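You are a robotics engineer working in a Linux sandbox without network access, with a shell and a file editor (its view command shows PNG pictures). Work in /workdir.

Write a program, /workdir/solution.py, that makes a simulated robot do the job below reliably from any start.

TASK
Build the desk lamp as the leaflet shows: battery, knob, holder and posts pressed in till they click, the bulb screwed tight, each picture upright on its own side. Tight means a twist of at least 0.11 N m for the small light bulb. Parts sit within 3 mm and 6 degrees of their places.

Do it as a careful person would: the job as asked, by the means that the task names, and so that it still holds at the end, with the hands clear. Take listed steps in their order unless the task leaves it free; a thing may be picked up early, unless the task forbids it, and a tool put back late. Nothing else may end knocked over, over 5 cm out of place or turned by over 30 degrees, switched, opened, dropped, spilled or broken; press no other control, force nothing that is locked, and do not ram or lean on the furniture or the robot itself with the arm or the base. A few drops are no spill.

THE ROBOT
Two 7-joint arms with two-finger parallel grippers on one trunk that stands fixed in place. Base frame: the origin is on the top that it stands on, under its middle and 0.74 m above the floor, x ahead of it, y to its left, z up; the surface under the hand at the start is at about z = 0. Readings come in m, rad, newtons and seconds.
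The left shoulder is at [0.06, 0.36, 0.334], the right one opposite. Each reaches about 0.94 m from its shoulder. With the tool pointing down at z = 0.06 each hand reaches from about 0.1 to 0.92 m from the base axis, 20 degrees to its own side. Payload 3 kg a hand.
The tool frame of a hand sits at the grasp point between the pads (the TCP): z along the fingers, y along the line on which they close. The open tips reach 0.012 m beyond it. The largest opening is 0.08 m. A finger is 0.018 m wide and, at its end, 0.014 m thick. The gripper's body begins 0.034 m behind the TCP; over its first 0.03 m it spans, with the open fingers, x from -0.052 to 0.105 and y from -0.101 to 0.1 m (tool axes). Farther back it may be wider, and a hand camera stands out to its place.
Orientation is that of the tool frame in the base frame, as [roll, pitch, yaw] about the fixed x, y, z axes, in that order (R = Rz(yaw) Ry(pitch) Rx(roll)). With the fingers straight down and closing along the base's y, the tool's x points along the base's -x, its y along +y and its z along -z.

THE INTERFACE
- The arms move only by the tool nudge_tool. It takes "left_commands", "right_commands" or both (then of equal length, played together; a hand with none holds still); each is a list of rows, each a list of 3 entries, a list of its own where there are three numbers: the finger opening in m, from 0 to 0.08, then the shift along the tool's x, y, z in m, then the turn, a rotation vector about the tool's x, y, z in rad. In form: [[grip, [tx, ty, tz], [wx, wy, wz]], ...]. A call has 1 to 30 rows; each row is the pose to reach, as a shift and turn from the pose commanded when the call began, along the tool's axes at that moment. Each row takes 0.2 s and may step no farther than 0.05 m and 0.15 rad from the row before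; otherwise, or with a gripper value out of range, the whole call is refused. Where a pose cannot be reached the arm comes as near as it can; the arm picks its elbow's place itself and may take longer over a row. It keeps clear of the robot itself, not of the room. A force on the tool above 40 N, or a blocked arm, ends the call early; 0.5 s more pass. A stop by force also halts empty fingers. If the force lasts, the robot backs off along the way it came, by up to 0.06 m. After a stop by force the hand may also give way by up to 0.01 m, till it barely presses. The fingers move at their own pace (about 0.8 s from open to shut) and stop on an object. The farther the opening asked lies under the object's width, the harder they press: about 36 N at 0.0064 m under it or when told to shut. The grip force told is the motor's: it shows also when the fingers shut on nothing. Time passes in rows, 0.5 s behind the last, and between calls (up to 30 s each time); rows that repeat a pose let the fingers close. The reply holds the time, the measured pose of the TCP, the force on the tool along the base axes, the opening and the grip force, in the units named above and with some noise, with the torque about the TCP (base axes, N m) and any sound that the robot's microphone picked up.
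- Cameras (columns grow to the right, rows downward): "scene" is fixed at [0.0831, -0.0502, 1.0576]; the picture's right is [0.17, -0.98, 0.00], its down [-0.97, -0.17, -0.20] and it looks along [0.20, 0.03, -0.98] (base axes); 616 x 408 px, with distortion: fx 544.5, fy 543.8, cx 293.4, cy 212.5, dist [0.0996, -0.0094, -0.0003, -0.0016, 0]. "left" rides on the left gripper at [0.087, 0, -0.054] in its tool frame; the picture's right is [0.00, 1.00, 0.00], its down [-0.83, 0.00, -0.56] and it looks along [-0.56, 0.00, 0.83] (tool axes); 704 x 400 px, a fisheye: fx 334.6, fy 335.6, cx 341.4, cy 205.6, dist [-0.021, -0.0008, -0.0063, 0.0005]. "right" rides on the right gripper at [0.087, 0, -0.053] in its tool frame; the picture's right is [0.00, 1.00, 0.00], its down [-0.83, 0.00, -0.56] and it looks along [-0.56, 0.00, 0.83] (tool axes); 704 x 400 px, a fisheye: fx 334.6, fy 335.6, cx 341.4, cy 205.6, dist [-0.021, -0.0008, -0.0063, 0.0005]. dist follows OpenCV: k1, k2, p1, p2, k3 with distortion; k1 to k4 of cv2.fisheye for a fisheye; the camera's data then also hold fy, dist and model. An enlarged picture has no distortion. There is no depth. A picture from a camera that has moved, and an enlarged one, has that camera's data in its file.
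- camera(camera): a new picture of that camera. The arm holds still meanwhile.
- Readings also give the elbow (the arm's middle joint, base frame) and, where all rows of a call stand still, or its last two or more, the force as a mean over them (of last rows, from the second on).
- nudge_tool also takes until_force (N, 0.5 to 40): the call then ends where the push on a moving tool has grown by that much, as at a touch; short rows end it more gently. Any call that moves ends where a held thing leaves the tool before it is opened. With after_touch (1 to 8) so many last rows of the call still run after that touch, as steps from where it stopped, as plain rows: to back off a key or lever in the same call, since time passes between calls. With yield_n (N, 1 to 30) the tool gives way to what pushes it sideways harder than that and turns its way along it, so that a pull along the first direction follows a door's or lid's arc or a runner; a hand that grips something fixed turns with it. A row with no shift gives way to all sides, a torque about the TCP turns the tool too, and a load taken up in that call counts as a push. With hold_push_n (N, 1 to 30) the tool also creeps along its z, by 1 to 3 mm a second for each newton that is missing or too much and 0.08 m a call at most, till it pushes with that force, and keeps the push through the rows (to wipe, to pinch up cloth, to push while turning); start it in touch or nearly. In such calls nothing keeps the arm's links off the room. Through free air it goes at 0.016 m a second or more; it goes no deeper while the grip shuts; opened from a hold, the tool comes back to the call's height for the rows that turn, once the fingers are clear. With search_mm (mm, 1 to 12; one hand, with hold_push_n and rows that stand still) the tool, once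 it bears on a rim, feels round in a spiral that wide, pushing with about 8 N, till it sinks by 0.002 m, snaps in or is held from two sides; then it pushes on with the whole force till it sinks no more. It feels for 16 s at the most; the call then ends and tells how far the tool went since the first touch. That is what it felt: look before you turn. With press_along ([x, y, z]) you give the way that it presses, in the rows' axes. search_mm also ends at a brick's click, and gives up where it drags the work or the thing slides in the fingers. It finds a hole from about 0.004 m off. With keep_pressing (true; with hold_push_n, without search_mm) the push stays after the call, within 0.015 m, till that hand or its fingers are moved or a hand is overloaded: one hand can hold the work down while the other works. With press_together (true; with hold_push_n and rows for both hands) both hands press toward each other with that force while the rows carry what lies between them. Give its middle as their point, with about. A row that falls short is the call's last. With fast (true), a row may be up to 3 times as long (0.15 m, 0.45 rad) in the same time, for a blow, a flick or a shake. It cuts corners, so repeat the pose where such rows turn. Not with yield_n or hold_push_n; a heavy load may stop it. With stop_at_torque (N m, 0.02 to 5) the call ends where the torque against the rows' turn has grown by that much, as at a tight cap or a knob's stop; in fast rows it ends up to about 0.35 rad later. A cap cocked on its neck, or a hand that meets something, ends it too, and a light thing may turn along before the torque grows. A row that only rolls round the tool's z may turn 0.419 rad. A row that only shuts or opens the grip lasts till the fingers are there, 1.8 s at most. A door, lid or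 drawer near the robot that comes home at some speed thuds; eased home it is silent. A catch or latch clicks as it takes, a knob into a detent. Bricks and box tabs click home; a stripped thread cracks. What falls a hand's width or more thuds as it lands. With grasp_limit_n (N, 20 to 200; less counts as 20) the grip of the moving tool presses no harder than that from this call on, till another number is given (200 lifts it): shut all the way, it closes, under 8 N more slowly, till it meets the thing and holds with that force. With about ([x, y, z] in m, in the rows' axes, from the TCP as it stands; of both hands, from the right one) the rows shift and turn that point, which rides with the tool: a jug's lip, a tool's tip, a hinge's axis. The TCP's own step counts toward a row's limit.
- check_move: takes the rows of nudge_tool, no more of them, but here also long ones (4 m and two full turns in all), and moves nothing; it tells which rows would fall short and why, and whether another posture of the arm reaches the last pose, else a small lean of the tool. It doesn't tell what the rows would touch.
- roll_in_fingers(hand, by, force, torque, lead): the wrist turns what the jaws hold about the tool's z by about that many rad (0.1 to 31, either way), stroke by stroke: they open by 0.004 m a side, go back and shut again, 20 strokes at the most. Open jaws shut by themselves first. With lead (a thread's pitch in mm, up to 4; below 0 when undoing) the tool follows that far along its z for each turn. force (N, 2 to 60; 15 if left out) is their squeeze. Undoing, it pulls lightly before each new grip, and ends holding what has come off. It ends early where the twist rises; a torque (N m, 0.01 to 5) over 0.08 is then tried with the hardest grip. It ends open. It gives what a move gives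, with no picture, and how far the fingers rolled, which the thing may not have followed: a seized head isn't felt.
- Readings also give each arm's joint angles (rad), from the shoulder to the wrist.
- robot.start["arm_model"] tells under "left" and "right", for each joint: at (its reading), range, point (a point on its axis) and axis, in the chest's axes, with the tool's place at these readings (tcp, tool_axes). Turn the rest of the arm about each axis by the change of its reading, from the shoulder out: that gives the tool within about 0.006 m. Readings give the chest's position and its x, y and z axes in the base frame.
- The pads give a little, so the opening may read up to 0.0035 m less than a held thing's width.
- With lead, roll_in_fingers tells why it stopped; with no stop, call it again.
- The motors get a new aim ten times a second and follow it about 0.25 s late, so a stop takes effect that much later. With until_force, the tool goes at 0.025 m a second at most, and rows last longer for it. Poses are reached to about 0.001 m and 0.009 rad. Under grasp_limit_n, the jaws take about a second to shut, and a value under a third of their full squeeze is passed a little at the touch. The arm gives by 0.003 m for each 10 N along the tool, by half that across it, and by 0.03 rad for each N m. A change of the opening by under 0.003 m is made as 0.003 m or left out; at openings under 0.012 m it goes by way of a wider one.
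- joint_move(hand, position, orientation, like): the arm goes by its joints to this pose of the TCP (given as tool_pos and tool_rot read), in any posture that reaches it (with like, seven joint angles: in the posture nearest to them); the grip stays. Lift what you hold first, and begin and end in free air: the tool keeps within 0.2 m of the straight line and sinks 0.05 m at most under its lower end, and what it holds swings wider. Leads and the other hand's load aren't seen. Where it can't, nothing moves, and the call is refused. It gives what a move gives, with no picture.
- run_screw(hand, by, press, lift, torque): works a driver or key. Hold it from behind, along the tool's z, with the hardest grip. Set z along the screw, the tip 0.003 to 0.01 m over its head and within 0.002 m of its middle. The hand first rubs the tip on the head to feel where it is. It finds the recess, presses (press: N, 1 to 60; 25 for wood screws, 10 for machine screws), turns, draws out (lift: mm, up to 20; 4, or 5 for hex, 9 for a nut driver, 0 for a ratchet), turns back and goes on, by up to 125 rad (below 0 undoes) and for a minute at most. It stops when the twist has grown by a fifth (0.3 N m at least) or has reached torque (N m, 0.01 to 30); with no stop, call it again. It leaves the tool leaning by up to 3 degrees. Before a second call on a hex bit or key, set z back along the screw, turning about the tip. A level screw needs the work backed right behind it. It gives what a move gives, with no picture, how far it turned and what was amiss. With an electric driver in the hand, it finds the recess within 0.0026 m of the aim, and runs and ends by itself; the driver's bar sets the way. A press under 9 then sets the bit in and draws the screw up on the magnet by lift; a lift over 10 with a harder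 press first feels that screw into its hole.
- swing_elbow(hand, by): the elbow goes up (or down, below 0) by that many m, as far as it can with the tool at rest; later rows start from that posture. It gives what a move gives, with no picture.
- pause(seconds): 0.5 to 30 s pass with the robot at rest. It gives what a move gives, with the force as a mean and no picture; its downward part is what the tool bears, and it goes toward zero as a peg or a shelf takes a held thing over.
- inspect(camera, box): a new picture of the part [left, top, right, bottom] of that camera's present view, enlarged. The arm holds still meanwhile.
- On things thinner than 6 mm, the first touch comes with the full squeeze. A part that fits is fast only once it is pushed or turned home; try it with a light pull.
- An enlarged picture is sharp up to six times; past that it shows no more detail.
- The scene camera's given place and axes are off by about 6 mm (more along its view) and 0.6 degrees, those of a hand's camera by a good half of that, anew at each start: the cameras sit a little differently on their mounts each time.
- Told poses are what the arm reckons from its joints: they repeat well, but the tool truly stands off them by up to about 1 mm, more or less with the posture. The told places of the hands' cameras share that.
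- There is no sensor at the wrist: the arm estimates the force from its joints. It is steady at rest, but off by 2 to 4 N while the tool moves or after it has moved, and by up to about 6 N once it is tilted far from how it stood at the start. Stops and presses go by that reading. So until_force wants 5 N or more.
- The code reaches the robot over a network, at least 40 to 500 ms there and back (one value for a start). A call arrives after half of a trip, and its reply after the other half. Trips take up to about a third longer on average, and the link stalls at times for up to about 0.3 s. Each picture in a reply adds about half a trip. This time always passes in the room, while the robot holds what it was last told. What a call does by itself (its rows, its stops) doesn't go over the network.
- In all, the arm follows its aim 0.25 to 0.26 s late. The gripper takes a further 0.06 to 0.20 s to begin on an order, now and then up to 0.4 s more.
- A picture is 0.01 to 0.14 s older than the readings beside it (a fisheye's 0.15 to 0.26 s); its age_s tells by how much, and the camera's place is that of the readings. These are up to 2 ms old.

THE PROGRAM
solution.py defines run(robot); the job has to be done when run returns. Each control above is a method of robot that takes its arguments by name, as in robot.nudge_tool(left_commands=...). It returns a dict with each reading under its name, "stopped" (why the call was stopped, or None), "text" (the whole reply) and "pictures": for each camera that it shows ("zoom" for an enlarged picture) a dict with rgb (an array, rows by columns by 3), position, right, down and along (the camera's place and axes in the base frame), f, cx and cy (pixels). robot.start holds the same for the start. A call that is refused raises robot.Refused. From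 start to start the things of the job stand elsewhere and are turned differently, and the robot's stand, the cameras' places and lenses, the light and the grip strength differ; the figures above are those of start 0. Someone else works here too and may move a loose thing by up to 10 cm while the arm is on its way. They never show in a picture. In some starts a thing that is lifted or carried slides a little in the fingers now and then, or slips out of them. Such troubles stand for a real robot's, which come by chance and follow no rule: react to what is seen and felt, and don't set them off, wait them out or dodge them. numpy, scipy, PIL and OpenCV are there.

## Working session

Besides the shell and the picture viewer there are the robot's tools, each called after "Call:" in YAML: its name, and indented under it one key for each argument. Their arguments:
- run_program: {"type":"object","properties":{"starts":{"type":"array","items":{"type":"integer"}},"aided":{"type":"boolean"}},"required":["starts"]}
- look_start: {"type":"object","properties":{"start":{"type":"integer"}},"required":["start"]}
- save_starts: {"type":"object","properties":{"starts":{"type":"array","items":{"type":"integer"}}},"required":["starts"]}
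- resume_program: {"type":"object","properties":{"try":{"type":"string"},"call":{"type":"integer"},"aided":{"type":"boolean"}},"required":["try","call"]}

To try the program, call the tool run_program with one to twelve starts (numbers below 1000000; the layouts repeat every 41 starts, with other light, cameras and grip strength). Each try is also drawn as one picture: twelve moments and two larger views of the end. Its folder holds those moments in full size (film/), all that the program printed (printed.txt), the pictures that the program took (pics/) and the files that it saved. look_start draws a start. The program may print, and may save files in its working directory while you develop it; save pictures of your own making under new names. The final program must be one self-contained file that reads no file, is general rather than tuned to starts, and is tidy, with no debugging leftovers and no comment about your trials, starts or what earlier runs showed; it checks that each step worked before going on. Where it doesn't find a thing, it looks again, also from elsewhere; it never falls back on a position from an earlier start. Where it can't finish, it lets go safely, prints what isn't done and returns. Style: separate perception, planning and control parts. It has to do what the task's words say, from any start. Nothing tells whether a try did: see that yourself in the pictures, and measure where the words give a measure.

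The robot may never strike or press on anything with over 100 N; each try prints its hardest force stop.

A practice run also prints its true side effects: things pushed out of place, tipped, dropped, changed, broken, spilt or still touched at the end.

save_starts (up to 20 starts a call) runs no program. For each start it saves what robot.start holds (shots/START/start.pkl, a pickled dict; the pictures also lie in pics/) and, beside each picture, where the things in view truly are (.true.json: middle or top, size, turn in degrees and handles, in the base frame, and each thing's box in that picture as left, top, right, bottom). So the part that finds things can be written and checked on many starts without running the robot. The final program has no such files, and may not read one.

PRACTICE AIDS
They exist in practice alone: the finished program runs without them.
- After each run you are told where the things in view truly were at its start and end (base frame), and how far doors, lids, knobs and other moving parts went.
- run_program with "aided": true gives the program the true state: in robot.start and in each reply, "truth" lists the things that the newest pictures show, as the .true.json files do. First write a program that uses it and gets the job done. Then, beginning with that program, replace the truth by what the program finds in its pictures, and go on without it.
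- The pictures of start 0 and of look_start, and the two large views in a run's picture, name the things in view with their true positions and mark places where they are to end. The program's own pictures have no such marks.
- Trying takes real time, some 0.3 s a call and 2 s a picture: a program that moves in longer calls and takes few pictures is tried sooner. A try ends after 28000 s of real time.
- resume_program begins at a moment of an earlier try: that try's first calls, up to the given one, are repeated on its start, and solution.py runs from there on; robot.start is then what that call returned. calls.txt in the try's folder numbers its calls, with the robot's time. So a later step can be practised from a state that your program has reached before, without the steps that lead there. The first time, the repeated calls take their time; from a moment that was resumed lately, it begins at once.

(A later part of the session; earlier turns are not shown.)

```bash
cd /workdir/dev; ls; wc -l p*.py; cat p0_geo.py p1_shapes.py p2_kit.py
```

```text
bak1
bak2
bak3
body.py
build.sh
cmp.py
dv.py
dw.py
ed.py
exlib.py
kin.py
leaf.py
log.sh
mont.py
old
p0_geo.py
p1_shapes.py
p2_kit.py
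p3_vision.py
p4_find.py
p5_plan.py
p6_moves.py
p7_control.py
p8_scout.py
p9_build.py
refit.py
rel.py
resume.sh
t1.py
t_panel.py
t_plan.py
t_slide.py
tr.py
tv.py
x_across.py
x_batt.py
x_collect.py
x_debug.py
x_drop.py
x_drop2.py
x_flag.py
x_probe.py
    72 p0_geo.py
   123 p1_shapes.py
    99 p2_kit.py
   280 p3_vision.py
   208 p4_find.py
   357 p5_plan.py
   357 p6_moves.py
   285 p7_control.py
   220 p8_scout.py
   409 p9_build.py
  2410 total
import itertools
import math
from contextlib import suppress
from dataclasses import dataclass, field, replace
from functools import cached_property

import cv2
import numpy as np
from numpy.linalg import inv
from scipy.optimize import least_squares, linear_sum_assignment, linprog
from scipy.spatial import ConvexHull
from scipy.spatial.transform import Rotation

MM = 1e-3
HANDS = ("left", "right")
OTHER = {"left": "right", "right": "left"}


# ======================================================================================
# Geometry: poses are 4 x 4 matrices, lengths are metres, angles are radians
# ======================================================================================

def shift(x=0.0, y=0.0, z=0.0):
    pose = np.eye(4)
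    pose[:3, 3] = x, y, z
    return pose


def turn(x=0.0, y=0.0, z=0.0):
    """The pose of a rotation vector."""
    pose = np.eye(4)
    pose[:3, :3] = cv2.Rodrigues(np.array([x, y, z], float))[0]
    return pose


def flat_pose(x, y, yaw, z=0.0):
    return shift(x, y, z) @ turn(z=yaw)


def step_pose(step):
    """The pose of a six-vector: a shift, then a rotation vector."""
    return shift(*step[:3]) @ turn(*step[3:])


def step_of(pose):
    return np.r_[pose[:3, 3], Rotation.from_matrix(pose[:3, :3]).as_rotvec()]


def apply(pose, points):
    return np.asarray(points, float) @ pose[:3, :3].T + pose[:3, 3]


def unit(v):
    return v / np.maximum(np.linalg.norm(v, axis=-1, keepdims=True), 1e-12)


def gap(a, b):
    """Distance and angle between two poses."""
    step = step_of(inv(a) @ b)
    return float(np.linalg.norm(step[:3])), float(np.linalg.norm(step[3:]))


def yaw_of(pose):
    return math.atan2(pose[1, 0], pose[0, 0])


def lean_of(pose):
    """Angle between a pose's z axis and the vertical."""
    return math.acos(np.clip(pose[2, 2], -1, 1))


FINGERS_DOWN = turn(y=math.pi)


# ======================================================================================
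# Shapes: what things look like and how much room they take (drawn in mm)
# ======================================================================================

WOOD, DARK, WHITE, RED, BLUE, YELLOW, GREEN, TABLE, ANY = range(9)


def box(x, y, z):
    """Corners of a box; each argument is a range, or a width about zero."""
    spans = [(-a / 2, a / 2) if np.isscalar(a) else a for a in (x, y, z)]
    return np.array([(a, b, c) for a in spans[0] for b in spans[1] for c in spans[2]], float)


def rounded(corners, radius):
    """Points of a box whose edges are rounded off."""
    ways = unit(np.array([way for way in itertools.product((-1.0, 0.0, 1.0), repeat=3) if any(way)]))
    return ((corners - radius * np.sign(corners - corners.mean(0)))[:, None] + radius * ways).reshape(-1, 3)


def ring(radius, z, x=0.0, y=0.0, sides=36):
    angle = np.arange(sides) * 2 * math.pi / sides
    return np.c_[x + radius * np.cos(angle), y + radius * np.sin(angle), np.full(sides, z)]


def square(width, z, x=0.0, y=0.0):
    return np.array([(-1, -1, 0), (1, -1, 0), (1, 1, 0), (-1, 1, 0)]) * width / 2 + (x, y, z)


def lathe(*profile, x=0.0, y=0.0):
    """Points of a round body from (radius, height) pairs."""
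    return np.vstack([ring(radius, z, x, y) for radius, z in profile])


class Solid:
    """A convex piece of one colour. One that isn't `traced` only hides what lies behind it."""

    def __init__(self, points, colour=ANY, traced=True):
        self.points, self.colour, self.traced = np.asarray(points, float) * MM, colour, traced
        hull = ConvexHull(self.points)
        self.planes = np.unique(hull.equations.round(7), axis=0)
        normals = hull.equations[:, :3]
        self.edges = [(*self.points[np.delete(hull.simplices[i], k)], normals[i], normals[j])
                      for i, near in enumerate(hull.neighbors) for k, j in enumerate(near)
                      if traced and j > i and normals[i] @ normals[j] < 1 - 1e-6]


class Mark:
    """A hole or a print on a face of a solid, given by its rim."""

    def __init__(self, rim, colour=DARK, traced=True):
        self.points, self.colour, self.traced = np.asarray(rim, float) * MM, colour, traced
        self.normal = unit(np.cross(self.points, np.roll(self.points, -1, 0)).sum(0))
        self.edges = [(a, b, self.normal, -self.normal)
                      for a, b in zip(self.points, np.roll(self.points, -1, 0)) if traced]


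class Shape:
    """Solids and marks, with their edges tabled.

    `bulk` lists the boxes that others must keep out of; `kind` is the shape that this one is built on."""

    def __init__(self, *pieces, bulk=None, kind=None):
        self.pieces, self.kind = pieces, kind or self
        self.solids = [p for p in pieces if isinstance(p, Solid)]
        self.points = np.vstack([p.points for p in self.solids])
        self.main_colour, self.colours = pieces[0].colour, {p.colour for p in pieces} - {ANY}
        self.low, self.high = self.points.min(0), self.points.max(0)
        self.middle = (self.low + self.high) / 2
        self.radius = float(np.linalg.norm(self.points - self.middle, axis=1).max())
        self.corners = box(*zip(self.low, self.high))
        self.bulk = [np.array(b) * MM for b in bulk] if bulk else [self.corners]
        self.planes = np.vstack([p.planes for p in self.solids])
        self.first_plane = np.cumsum([0] + [len(p.planes) for p in self.solids[:-1]])
        self.edges = np.array([e for p in pieces for e in p.edges]).reshape(-1, 4, 3)
        self.inside = np.array([p.points.mean(0) for p in pieces for _ in p.edges]).reshape(-1, 3)
        self.colour = np.array([p.colour for p in pieces for _ in p.edges], int)
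        self.sharp = np.einsum("ij,ij->i", self.edges[:, 2], self.edges[:, 3]) < 0.5

    def hides(self, eye, points):
        """Which of the points can't be seen from the eye (all in the shape's frame)."""
        start = self.planes[:, :3] @ eye + self.planes[:, 3] + 0.08 * MM
        rate = (points - eye) @ self.planes[:, :3].T
        crossing = -start / np.where(np.abs(rate) < 1e-12, 1e-12, rate)
        enter = np.maximum.reduceat(np.where(rate < 0, crossing, 0), self.first_plane, axis=1)
        leave = np.minimum.reduceat(np.where(rate < 0, 1, crossing), self.first_plane, axis=1)
        return (enter < np.minimum(leave, 1)).any(1)


@dataclass
class Thing:
    shape: Shape
    pose: np.ndarray

    @property
    def middle(self):
        return apply(self.pose, self.shape.middle)

    @property
    def corners(self):
        return apply(self.pose, self.shape.corners)

    def hides(self, eye, points):
        """Which of the points (room frame) can't be seen from the eye."""
        ahead, back = self.middle - eye, inv(self.pose)
        near = ahead @ ahead - np.maximum(unit(points - eye) @ ahead, 0) ** 2 < self.shape.radius ** 2
        if near.any():
            near[near] = self.shape.hides(apply(back, eye), apply(back, points[near]))
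        return near


def grown(thing, margin):
    """The corners of a thing's box, moved out by a margin."""
    shape = thing.shape
    return apply(thing.pose, shape.corners + margin * np.sign(shape.corners - shape.middle))


def joined(first, *others):
    """The things as one rigid thing, in the first one's frame."""
    pieces = [type(piece)(apply(inv(first.pose) @ thing.pose, piece.points) / MM, piece.colour, piece.traced)
              for thing in others for piece in thing.shape.pieces]
    return Thing(Shape(*first.shape.pieces, *pieces, kind=first.shape), first.pose) if others else first


# ======================================================================================
# The kit. The base's frame has x toward the knob's side and y toward the back.
# ======================================================================================

DECK = 20.0
LAMP_AXIS_Y = 30.0
POST_HOLES = [(x, LAMP_AXIS_Y + y) for y in (40, -40) for x in (-40, 40)]
CLIP_X, SHAFT_X, CONTROLS_Y = -25.0, 36.0, -58.0
STAND_PLACES = [(x, 35.0, 18.0) for x in (-78, -26, 26, 78)]
RACK_PLACES = [(x, 0.0, 4.0) for x in (-123, -41, 41, 123)]
QUADRANTS = [(s, t) for s in (-1, 1) for t in (-1, 1)]


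def clip_walls():
    ends = [box((s * 25, s * 27.5), 32.8, (DECK, 29)) for s in (-1, 1)]
    sides = [box((s * 12, s * 25), (t * 13.9, t * 16.4), (DECK, 29)) for s, t in QUADRANTS]
    return [wall + (CLIP_X, CONTROLS_Y, 0) for wall in ends + sides]


def post_pieces(at=(0, 0, 0)):
    prongs = [np.vstack([box((2 * s, 8 * s), (2 * t, 8 * t), (0, 106)), box((3 * s, 8 * s), (3 * t, 8 * t), (106, 110))])
              for s, t in QUADRANTS]
    return [*[Solid(prong + at, DARK) for prong in prongs], Solid(box(8, 8, (0, 110)) + at, DARK, traced=False),
            Solid(lathe((3, 110), (3, 117.8), (1.8, 119)) + at, DARK)]


def peg(width):
    return np.vstack([square(width, 0), square(width, -9.6), square(width - 2.8, -11)])


def panel_shape(colour, *half):
    """A panel whose picture is given by the right half of its outline, from the bottom up."""
    rim = np.array([(x, -1.5, z) for x, z in half] + [(-x, -1.5, z) for x, z in half[-2:0:-1]])
    return Shape(Solid(np.vstack([box(71, 3, (3, 109)), box(67, 3, (0, 3))]), WOOD),
                 Mark(rim, colour, traced=False), Mark(rim * (-1, -1, 1), colour, traced=False))


BASE = Shape(
    Solid(box(120, 180, (2.3, DECK)), WOOD),
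    *[Mark(square(10.8, DECK, x, y)) for x, y in POST_HOLES], Mark(square(14.8, DECK, 0, LAMP_AXIS_Y)),
    *[Solid(wall, DARK) for wall in clip_walls()],
    Solid(lathe((8, DECK), (8, 24), x=SHAFT_X, y=CONTROLS_Y)),
    Solid(lathe((3, 24), (3, 34), (2, 35), x=SHAFT_X, y=CONTROLS_Y)),
    bulk=[box(120, 180, (0, DECK)), *clip_walls(), box(7, 7, (DECK, 35)) + (SHAFT_X, CONTROLS_Y, 0)])
BATTERY = Shape(
    Solid(rounded(box((-24.25, 20.75), 26.5, (0, 17)), 1.5), BLUE),
    Mark(square(1, 0) * (11.5, 24.5, 0) + (14, 0, 17), WHITE),
    Solid(box((20.75, 24.25), 20, (5, 12)), traced=False))
KNOB = Shape(Solid(lathe((11.8, 0), (11.8, 15), (10.5, 16.5)), RED), Mark(ring(3.3, 0)[::-1], ANY))
HOLDER = Shape(Solid(lathe((14, 0), (14, 26)), WHITE), Solid(peg(14), WHITE), Mark(ring(7.3, 26), ANY))
BULB = Shape(
    Solid(lathe(*[(17.5 * math.cos(a), 43.5 + 17.5 * math.sin(a)) for a in np.linspace(-0.35, 1.5, 13)], (9.4, 24)), WHITE),
    Solid(lathe((8.4, 17.4), (12.4, 34)), WHITE), Solid(lathe((3.7, 0), (6.7, 3), (6.7, 18))),
    bulk=[box(35, 35, (28, 61)), box(22, 22, (17, 28)), box(14, 14, (0, 17))])
POST = Shape(*post_pieces(), Solid(peg(10), DARK))
PANELS = {
    "tree": panel_shape(GREEN, (0, 17), (5, 17), (5, 27), (26, 27), (11, 49), (20, 49), (7, 69), (14, 69), (0, 91)),
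    "rocket": panel_shape(BLUE, (0, 28), (9, 28), (24, 19), (24, 34), (14, 47), (14, 65), (9, 81), (0, 91)),
    "star": panel_shape(YELLOW, (0, 40), (17, 30), (13, 50), (27, 62), (9, 64), (0, 82)),
    "heart": panel_shape(RED, (0, 26), (10, 40), (20, 51), (26, 62), (24, 74), (16, 80), (7, 79), (0, 68))}
ROOF = Shape(
    Solid(box(108, 108, (0, 6)), WOOD),
    *[Mark(ring(3.8, 6, 40 * s, 40 * t), ANY) for s, t in QUADRANTS],
    *[Mark(ring(5, 6, 12 * (s + t), 12 * (s - t)), ANY) for s, t in QUADRANTS],
    Solid(lathe((9, 6), (9, 23), (8, 24)), DARK), bulk=[box(108, 108, (0, 6)), box(18, 18, (6, 24))])

STAND = Shape(Solid(box(200, 110, (0, 18)), WOOD), *[Mark(square(16, 18, x, -30)) for x in (-52, 52)])
FULL_STAND = Shape(*STAND.pieces, *[Solid(box(16, 16, (0, 110)) + at, DARK) for at in STAND_PLACES], kind=STAND)
RACK = Shape(Solid(box(332, 60, (0, 20)), WOOD))
FULL_RACK = Shape(*RACK.pieces, *[Solid(box(71, 3, (16, 109)) + at, traced=False) for at in RACK_PLACES], kind=RACK)
SHADE = Shape(Solid(box(83, 83, (DECK, 130)) + (0, LAMP_AXIS_Y, 0), traced=False))
LEAFLET = Shape(Solid(box(420, (0, 300), (-3, 0)), WHITE), bulk=[box(420, (-6, 300), (-170, 0))])
LEAFLET_FOOT = Shape(Solid(box(420, (0, 70), (-3, 0)), WHITE))
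FINGER = Shape(Solid(box(19, (0, 15), (-8.5, 12))),
               Solid([(x, y, z) for x in (-10, 10) for y, z in ((9, -8), (15, 12), (19, -8), (30, -34), (19, -34))]))
PALM = Shape(Solid(box(48, 208, (-150, -34))), Solid(box((-52, 115), 48, (-95, -40))))


def stances(shape, turns, *tilts, period=2 * math.pi):
    """The ways in which a shape may rest on the table: each tilt, turned in steps about the vertical."""
    rests = [shift(z=-apply(tilt, shape.points)[:, 2].min()) @ tilt for tilt in tilts or [np.eye(4)]]
    return [turn(z=period * k / turns) @ rest for rest in rests for k in range(turns)]


ON_SIDE, ON_HEAD = turn(y=math.pi / 2), turn(x=math.pi)
STANCES = {
    BASE: stances(BASE, 60), STAND: stances(STAND, 60), RACK: stances(RACK, 45, period=math.pi),
    LEAFLET_FOOT: [turn(z=a - math.pi / 2) @ shift(z=0.006) @ turn(x=math.pi / 3) for a in np.linspace(-0.4, 0.4, 21)],
    BATTERY: stances(BATTERY, 24), KNOB: stances(KNOB, 1), HOLDER: stances(HOLDER, 24, ON_SIDE),
    BULB: stances(BULB, 24, turn(y=1.31)), ROOF: stances(ROOF, 15, period=math.pi / 2)}
# How each part may lie after a fall.
TUMBLES = {
    BATTERY: stances(BATTERY, 24, *[turn(x=k * math.pi / 2) for k in range(4)]),
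    KNOB: STANCES[KNOB] + stances(KNOB, 1, ON_HEAD) + stances(KNOB, 16, ON_SIDE),
    HOLDER: STANCES[HOLDER] + stances(HOLDER, 3, ON_HEAD, period=math.pi / 2),
    BULB: STANCES[BULB], ROOF: STANCES[ROOF], POST: stances(POST, 48, ON_SIDE),
    **{shape: stances(shape, 48, turn(x=math.pi / 2)) for shape in PANELS.values()}}
```

```bash
cd /workdir/dev; cat p5_plan.py
```

```text
# ======================================================================================
# Planning: the robot's body, the room it has, postures and routes
# ======================================================================================

def spheres(first, last, radius, count):
    """A row of spheres (x, y, z, radius) from one point to another, given in mm."""
    return np.c_[np.linspace(first, last, count), np.full(count, radius)] * MM


def finger_spheres(opening):
    one = np.vstack([spheres((x, y, 7), (x, y, -6), 5, 3) for x in (-4.2, 4.2) for y in (5, 9)]
                    + [spheres((x, 15, -14), (x, 21, -33), 7, 4) for x in (-4, 4)])
    one[:, 1] += opening / 2
    return np.vstack([one, one * (1, -1, 1, 1)])


PALM_SPHERES = np.vstack(
    [spheres((x, -91, -47), (x, 91, -47), 14, 15) for x in (-7, 7)]
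    + [spheres((0, -83, z), (0, 83, z), 24, 9) for z in (-62, -84)]
    + [spheres((-41, y, -60), (-41, y, -79), 14, 3) for y in (-6, 6)]
    + [spheres((88, y, -55), (95, y, -62), 21, 2) for y in (-3, 3)]
    + [spheres((30, 0, -94), (72, 0, -71), 10, 5), spheres((0, -76, -122), (0, 76, -122), 30, 7),
       spheres((0, 0, -135), (0, 0, -240), 50, 5)])


def hand_spheres(opening):
    return np.vstack([finger_spheres(opening), PALM_SPHERES])


def thing_spheres(thing):
    """Spheres that fill a thing's bulk."""
    parts = []
    for corners in thing.shape.bulk:
        low, high = corners.min(0), corners.max(0)
        radius = (high - low).min() / 2
        grid = [np.linspace(a + radius, b - radius, 1 + math.ceil((b - a - 2 * radius) / max(radius, 0.012) - 1e-6))
                for a, b in zip(low, high)]
        centres = apply(thing.pose, np.stack(np.meshgrid(*grid), -1).reshape(-1, 3))
        parts.append(np.c_[centres, np.full(len(centres), 1.2 * radius)])
    return np.vstack(parts)


def carry(poses, balls):
    """Spheres given in a frame, for each of that frame's poses: n x spheres x 4."""
    centres = balls[:, :3] @ poses[:, :3, :3].transpose(0, 2, 1) + poses[:, None, :3, 3]
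    return np.concatenate([centres, np.broadcast_to(balls[:, 3:], centres.shape[:2] + (1,))], 2)


def room_to_boxes(balls, boxes, enough=0.05):
    """For each set of spheres the least distance to the boxes (pose, corners), up to `enough`."""
    flat = balls.reshape(-1, 4)
    low, high = flat[:, :3] - flat[:, 3:] - enough, flat[:, :3] + flat[:, 3:] + enough
    room = np.full(len(flat), enough)
    for pose, corners in boxes:
        placed = apply(pose, corners)
        near = np.flatnonzero(low[:, 2] < placed[:, 2].max())
        near = near[((low[near] < placed.max(0)) & (high[near] > placed.min(0))).all(1)]
        local = apply(inv(pose), flat[near, :3])
        beyond = np.maximum(corners.min(0) - local, local - corners.max(0))
        distance = np.linalg.norm(np.maximum(beyond, 0), axis=1) + np.minimum(beyond.max(1), 0)
        room[near] = np.minimum(room[near], distance - flat[near, 3])
    return room.reshape(balls.shape[:2]).min(1)


def room_between(a, b):
    """For each pair of sets of spheres (or one set against many) the least distance."""
    square = ((a[..., :3] ** 2).sum(-1)[..., None] + (b[..., :3] ** 2).sum(-1)[..., None, :]
              - 2 * a[..., :3] @ np.swapaxes(b[..., :3], -1, -2))
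    return (np.sqrt(np.maximum(square, 0)) - a[..., 3:] - b[..., None, :, 3]).min((-1, -2))


class Chain:
    """Kinematics and bulk of one arm, from the model that the robot tells."""

    ELBOW_ROLLS = (0.0, 0.5, -0.5, 1.0, -1.0)
    JOINT_MARGIN = 0.07

    def __init__(self, start, hand):
        model = start["arm_model"][hand]
        chest = np.array(start["chest position"])
        self.at = np.array(model["at"])
        self.low, self.high = np.array(model["range"]).T
        self.points = np.array(model["point"]) + chest
        self.axes = unit(np.array(model["axis"]))
        self.tool = shift(*(np.array(model["tcp"]) + chest))
        self.tool[:3, :3] = Rotation.from_matrix(np.array(model["tool_axes"]).T).as_matrix()
        self.cross = np.cross(np.eye(3), self.axes[:, None, :])
        self.shoulder = self.points[0]
        self.link_of, self.balls = self._link_spheres()

    def _link_spheres(self):
        point, axis = self.points, self.axes
        inward = -np.sign(self.shoulder[1]) * axis[5]
        upper = unit(point[2] - point[1])
        fore = axis[4] * np.sign(axis[4] @ (point[4] - point[3]))
        knee = point[4] - fore * (fore @ (point[4] - point[3]))
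        rows = [(0, point[1] - 0.065 * axis[1], point[1] + 0.065 * axis[1], 0.07, 3),
                (1, point[1] + 0.08 * upper, point[2] - 0.05 * upper, 0.072, 3),
                (2, point[3] - 0.055 * axis[3], point[3] + 0.055 * axis[3], 0.074, 3),
                (3, knee + 0.04 * fore, knee + 0.19 * fore, 0.074, 3),
                (4, point[4] - 0.17 * fore + 0.045 * inward, point[4] + 0.085 * inward, 0.06, 4),
                (4, point[4] - 0.005 * inward, point[4] + 0.03 * inward, 0.066, 2)]
        return (np.concatenate([np.full(count, link) for link, _, _, _, count in rows]),
                np.vstack([np.c_[np.linspace(a, b, count), np.full(count, r)] for _, a, b, r, count in rows]))

    def links(self, q):
        """How each of the seven links is displaced at the postures q (n x 7): n x 7 x 4 x 4."""
        angle = (np.atleast_2d(q) - self.at)[..., None, None]
        rot = np.eye(3) + np.sin(angle) * self.cross + (1 - np.cos(angle)) * (self.cross @ self.cross)
        out = np.zeros(angle.shape[:2] + (4, 4))
        out[..., :3, :3] = rot
        out[..., :3, 3] = self.points - (rot @ self.points[..., None])[..., 0]
        out[..., 3, 3] = 1
        for j in range(1, 7):
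            out[:, j] = out[:, j - 1] @ out[:, j]
        return out

    def tool_at(self, q):
        return self.links(q)[:, 6] @ self.tool

    def spheres_at(self, q):
        links = self.links(q)[:, self.link_of]
        centres = (links[..., :3, :3] @ self.balls[:, :3, None])[..., 0] + links[..., :3, 3]
        return np.concatenate([centres, np.broadcast_to(self.balls[:, 3:], centres.shape[:2] + (1,))], 2)

    def solve(self, goals, seeds):
        """Postures for the tool poses, from the seeds and with their third joints kept; and which are valid."""
        q = np.array(np.broadcast_to(seeds, (len(goals), 7)))
        low, high = self.low + self.JOINT_MARGIN, self.high - self.JOINT_MARGIN
        todo = np.arange(len(q))
        for _ in range(25):
            links = self.links(q[todo])
            tool = links[:, 6] @ self.tool
            rot = Rotation.from_matrix(goals[todo, :3, :3] @ tool[:, :3, :3].transpose(0, 2, 1)).as_rotvec()
            miss = np.c_[goals[todo, :3, 3] - tool[:, :3, 3], 0.3 * rot]
            axes = (links[..., :3, :3] @ self.axes[..., None])[..., 0]
            points = (links[..., :3, :3] @ self.points[..., None])[..., 0] + links[..., :3, 3]
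            jac = np.concatenate([np.cross(axes, tool[:, None, :3, 3] - points), 0.3 * axes], 2)
            jac[:, 2] = 0
            step = (jac @ np.linalg.solve(jac.transpose(0, 2, 1) @ jac + 1e-4 * np.eye(6), miss[..., None]))[..., 0]
            q[todo] += step * np.minimum(1, 0.5 / (np.abs(step).max(1, keepdims=True) + 1e-9))
            q[:, :6] = np.clip(q[:, :6], low[:6], high[:6])
            todo = todo[np.linalg.norm(miss, axis=1) > 3e-4]
            if not len(todo):
                break
        valid = np.ones(len(q), bool)
        valid[todo] = False
        return q, valid

    def follow(self, paths, roll):
        """Postures along short tool paths (n x k x 4 x 4) with the given third joint; and which are valid."""
        away = paths[:, 0, :3, 3] - 0.2 * paths[:, 0, :3, 2] - self.shoulder
        q = np.tile([0.0, -0.1, roll, 2.3, 0.0, 0.95, 0.0], (len(paths), 1))
        q[:, 0] = self.axes[0, 2] * np.arctan2(away[:, 1], away[:, 0]) - 0.8 * roll
        twist = self.tool_at(q)[:, :3, :3].transpose(0, 2, 1) @ paths[:, 0, :3, :3]
        q[:, 6] = (self.axes[6] @ self.tool[:3, 2]) * np.arctan2(twist[:, 1, 0] - twist[:, 0, 1],
                                                                 twist[:, 0, 0] + twist[:, 1, 1])
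        postures, valid = np.zeros(paths.shape[:2] + (7,)), np.ones(len(paths), bool)
        middle = (self.low[6] + self.high[6]) / 2
        for k in range(paths.shape[1]):
            if valid.any():
                q[valid], valid[valid] = self.solve(paths[valid, k], q[valid])
            if k == 0:
                q[:, 6] = middle + (q[:, 6] - middle + math.pi) % (2 * math.pi) - math.pi
            postures[:, k] = q
        valid &= (np.abs(postures[..., 6] - middle) < self.high[6] - middle - 2 * self.JOINT_MARGIN).all(1)
        return postures, valid & (np.abs(np.diff(postures, axis=1)).max((1, 2), initial=0) < 0.9)

    def roll_to(self, q, angle):
        """The turn about the tool's z that brings the wrist to an angle from the middle of its range."""
        return angle - (self.axes[6] @ self.tool[:3, 2]) * (q[6] - (self.low[6] + self.high[6]) / 2)

    def strain(self, q):
        """How awkward postures are: near the joints' ends, or with the elbow or wrist rolled."""
        to_end = np.minimum(q - self.low, self.high - q)
        return np.maximum(0, 1 - to_end / 0.4).sum(-1) + 0.5 * np.abs(q[..., 2]) + 0.15 * np.abs(q[..., 4])


class World:
    """Where things are believed to be, by name, and the bounds of the work top.

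    `carriers` tells, for a part that sits in the stand, the rack or the base, which of them it moves with;
    `astray` names the things that have to be looked for again."""

    # An arm's foot, with the distance that the robot keeps from it.
    ARM_FOOT = [box((-160, 90), 140, (0, 300)), box((-160, 82), 174, (0, 300)), box((-160, 66), 198, (0, 170))]

    def __init__(self, shoulders):
        self.things, self.carriers, self.astray = {}, {}, set()
        self.right_wall, self.back_wall = -0.52, 0.75
        self.mounts = [box(100, 100, (0, 90)), box((-100, 84), 62, (88, 125)), box((-100, 28), 50, (0, 900)),
                       box((-250, 60), 260, (780, 1000))]
        self.mounts += [b + (x / MM, y / MM, 0) for x, y, _ in shoulders for b in self.ARM_FOOT]

    def put(self, name, thing, carrier=None):
        self.things[name], self.carriers[name] = thing, carrier

    def take(self, name):
        self.things.pop(name, None)
        self.carriers.pop(name, None)

    def riders(self, name):
        return [rider for rider, carrier in self.carriers.items() if carrier == name]

    def move(self, name, pose):
        motion = pose @ inv(self.things[name].pose)
        for each in (name, *self.riders(name)):
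            self.things[each] = Thing(self.things[each].shape, motion @ self.things[each].pose)

    def whole(self, name):
        """A thing with all that rides on it; between panels it is too dark to make anything out."""
        riders = [Thing(SHADE, self.things[name].pose) if each in PANELS else self.things[each] for each in self.riders(name)]
        return joined(self.things[name], *riders)

    def others(self, *names):
        return [thing for name, thing in self.things.items() if name not in names]

    def walls(self):
        return [(np.eye(4), box(4, (self.right_wall - 1, self.right_wall), 4)),
                (np.eye(4), box((self.back_wall, self.back_wall + 1), 4, 4))]

    def boxes(self, skip=()):
        return (self.walls() + [(np.eye(4), b * MM) for b in self.mounts]
                + [(thing.pose, b) for thing in self.others(*skip) for b in thing.shape.bulk])


@dataclass
class Route:
    """Straight up by `rise`, by the joints through the postures `stops`, then straight down by `fall`."""
    rise: float
    stops: list
    fall: float


def joint_span(a, b):
    """How far an arm goes between two postures; the wrist's joints count for less."""
    return np.abs((b - a) * (1, 1, 1, 1, 0.6, 0.6, 0.3)).max()


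def detour(start, goal, free, lures):
    """Grows ways from both ends toward the postures `lures` till two of them meet; returns the stops, or None."""
    trees = [[start]], [[goal]]
    for lure, side in itertools.product(lures, (0, 1)):
        way = min(trees[side], key=lambda way: joint_span(way[-1], lure))
        tip = way[-1] + (lure - way[-1]) * min(1, 0.3 / joint_span(way[-1], lure))
        if not free(way[-1], tip):
            continue
        trees[side].append([*way, tip])
        rest = min(trees[1 - side], key=lambda way: joint_span(way[-1], tip))
        if free(tip, rest[-1]):
            way, stops = [*way, tip, *rest[::-1]][::-1 if side else 1], []
            while len(way) > 1:
                way = way[next((k for k in range(len(way) - 1, 1, -1) if free(way[0], way[k])), 1):]
                stops.append(way[0])
            return stops
    return None


class Planner:
    """Judges tool poses and postures for one arm against the world and the other arm."""

    TABLE_GAP, CRUISING = 0.5 * MM, 0.185

    def __init__(self, world, chains):
        self.world, self.chains = world, chains
        self.homes = {hand: chain.follow((shift(0.33, 0.95 * chain.shoulder[1], 0.47) @ FINGERS_DOWN)[None, None], 0.0)[0][0, 0]
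                      for hand, chain in chains.items()}

    def headroom(self, poses, balls):
        """How much lower than the tool poses a hand could go over the table."""
        placed = carry(poses, balls)
        return (placed[..., 2] - 1.15 * placed[..., 3]).min(1) - self.TABLE_GAP

    def hand_room(self, poses, balls, skip=()):
        """The room round a hand at tool poses; below zero where it meets a thing or the table."""
        height = self.headroom(poses, balls)
        return np.where(height < 0, height, room_to_boxes(carry(poses, balls), self.world.boxes(skip)))

    def body(self, hand, q, balls):
        chain = self.chains[hand]
        return np.concatenate([chain.spheres_at(q), carry(chain.tool_at(q), balls)], 1)

    def arm_room(self, hand, q, other):
        """The room round an arm's links and wrist; `other` is the other arm's spheres, or None."""
        chain = self.chains[hand]
        body = self.body(hand, q, PALM_SPHERES[::2])
        links = body[:, :len(chain.balls)]
        room = np.minimum(room_to_boxes(links[:, chain.link_of >= 2], self.world.boxes()),
                          room_to_boxes(links, self.world.walls()))
        room = np.minimum(room, (links[..., 2] - links[..., 3]).min(1))
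        room = np.minimum(room, room_between(body[:, len(chain.balls) - 2:], links[:, chain.link_of <= 1]))
        return room if other is None else np.minimum(room, room_between(body, other) - 0.01)

    def postures(self, hand, paths, other=None):
        """The best postures along each short tool path, and their cost (infinite where there are none)."""
        chain = self.chains[hand]
        best, cost = np.zeros(paths.shape[:2] + (7,)), np.full(len(paths), np.inf)
        for roll in chain.ELBOW_ROLLS:
            todo = np.flatnonzero(cost > 0.5 * abs(roll) + 0.3)
            if not len(todo):
                break
            q, valid = chain.follow(paths[todo], roll)
            todo, q = todo[valid], q[valid]
            if len(todo):
                room = self.arm_room(hand, q.reshape(-1, 7), other).reshape(q.shape[:2]).min(1)
                price = np.where(room > 0.004, chain.strain(q).max(1) + np.maximum(0, 1 - room / 0.03), np.inf)
                better = price < cost[todo]
                best[todo[better]], cost[todo[better]] = q[better], price[better]
        return best, cost

    def route(self, hand, start, goal, balls, other):
        """A free way between two postures that passes high over the table, or None."""
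        chain = self.chains[hand]

        def height(q):
            placed = carry(chain.tool_at(q), balls)
            return (placed[..., 2] - placed[..., 3]).min(1)

        def room(q):
            placed = carry(chain.tool_at(q), balls)
            around = np.minimum(room_to_boxes(placed, self.world.boxes()), room_between(placed, other))
            return np.minimum(around, self.arm_room(hand, q, other) + 0.008)

        def column(q, up_to):
            """How far the tool can rise straight from a posture toward a height, and its posture there."""
            rises = np.arange(0, max(up_to - height(q)[0], 0) + 0.02, 0.02)
            raised, valid = chain.solve(np.array([shift(z=rise) for rise in rises]) @ chain.tool_at(q), q)
            rooms = room(raised)
            valid &= (rooms > min(rooms[0] - 0.003, 0.012)) & (np.abs(raised[:, 6] - q[6]) < 0.3)
            last = max(int(np.argmin(np.r_[valid, False])) - 1, 0)
            return float(rises[last]), raised[last]

        def judge(*ends):
            """A test for legs of a way between two postures, which allows for the little room that those may have."""
            had, floor = room(np.array(ends)), min(height(np.array(ends)).min(), self.CRUISING) - 0.03

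            def free(a, b):
                q = np.linspace(a, b, 3 + int(joint_span(a, b) / 0.025))
                wanted = np.minimum(0.02, (had - 0.002 + 0.04 * np.abs(q[:, None] - ends).max(2)).min(1))
                return (height(q) > floor).all() and (room(q) > wanted).all()
            return free

        if np.abs(goal - start).max() < 0.15 and judge(start, goal)(start, goal):
            return Route(0.0, [goal], 0.0)
        home = self.homes[hand]
        columns = [(*column(start, up_to), *column(goal, up_to)) for up_to in self.CRUISING + np.array([0, 0.09, 0.18, -0.1])]
        for via, (rise, first, fall, last) in itertools.product(([], [home]), columns):
            if all(map(judge(first, last), [first, *via], [*via, last])):
                return Route(rise, [*via, last], fall)
        scatter = np.random.default_rng(0).normal(size=(250, 7)) * (0.6, 0.5, 0.4, 0.5, 0.6, 0.5, 1.0)
        lures = np.clip((start + goal + home) / 3 + scatter, chain.low + 0.2, chain.high - 0.2)
        for rise, first, fall, last in columns[::3]:
            if stops := detour(first, last, judge(first, last), lures):
                return Route(rise, stops, fall)
        return None
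```

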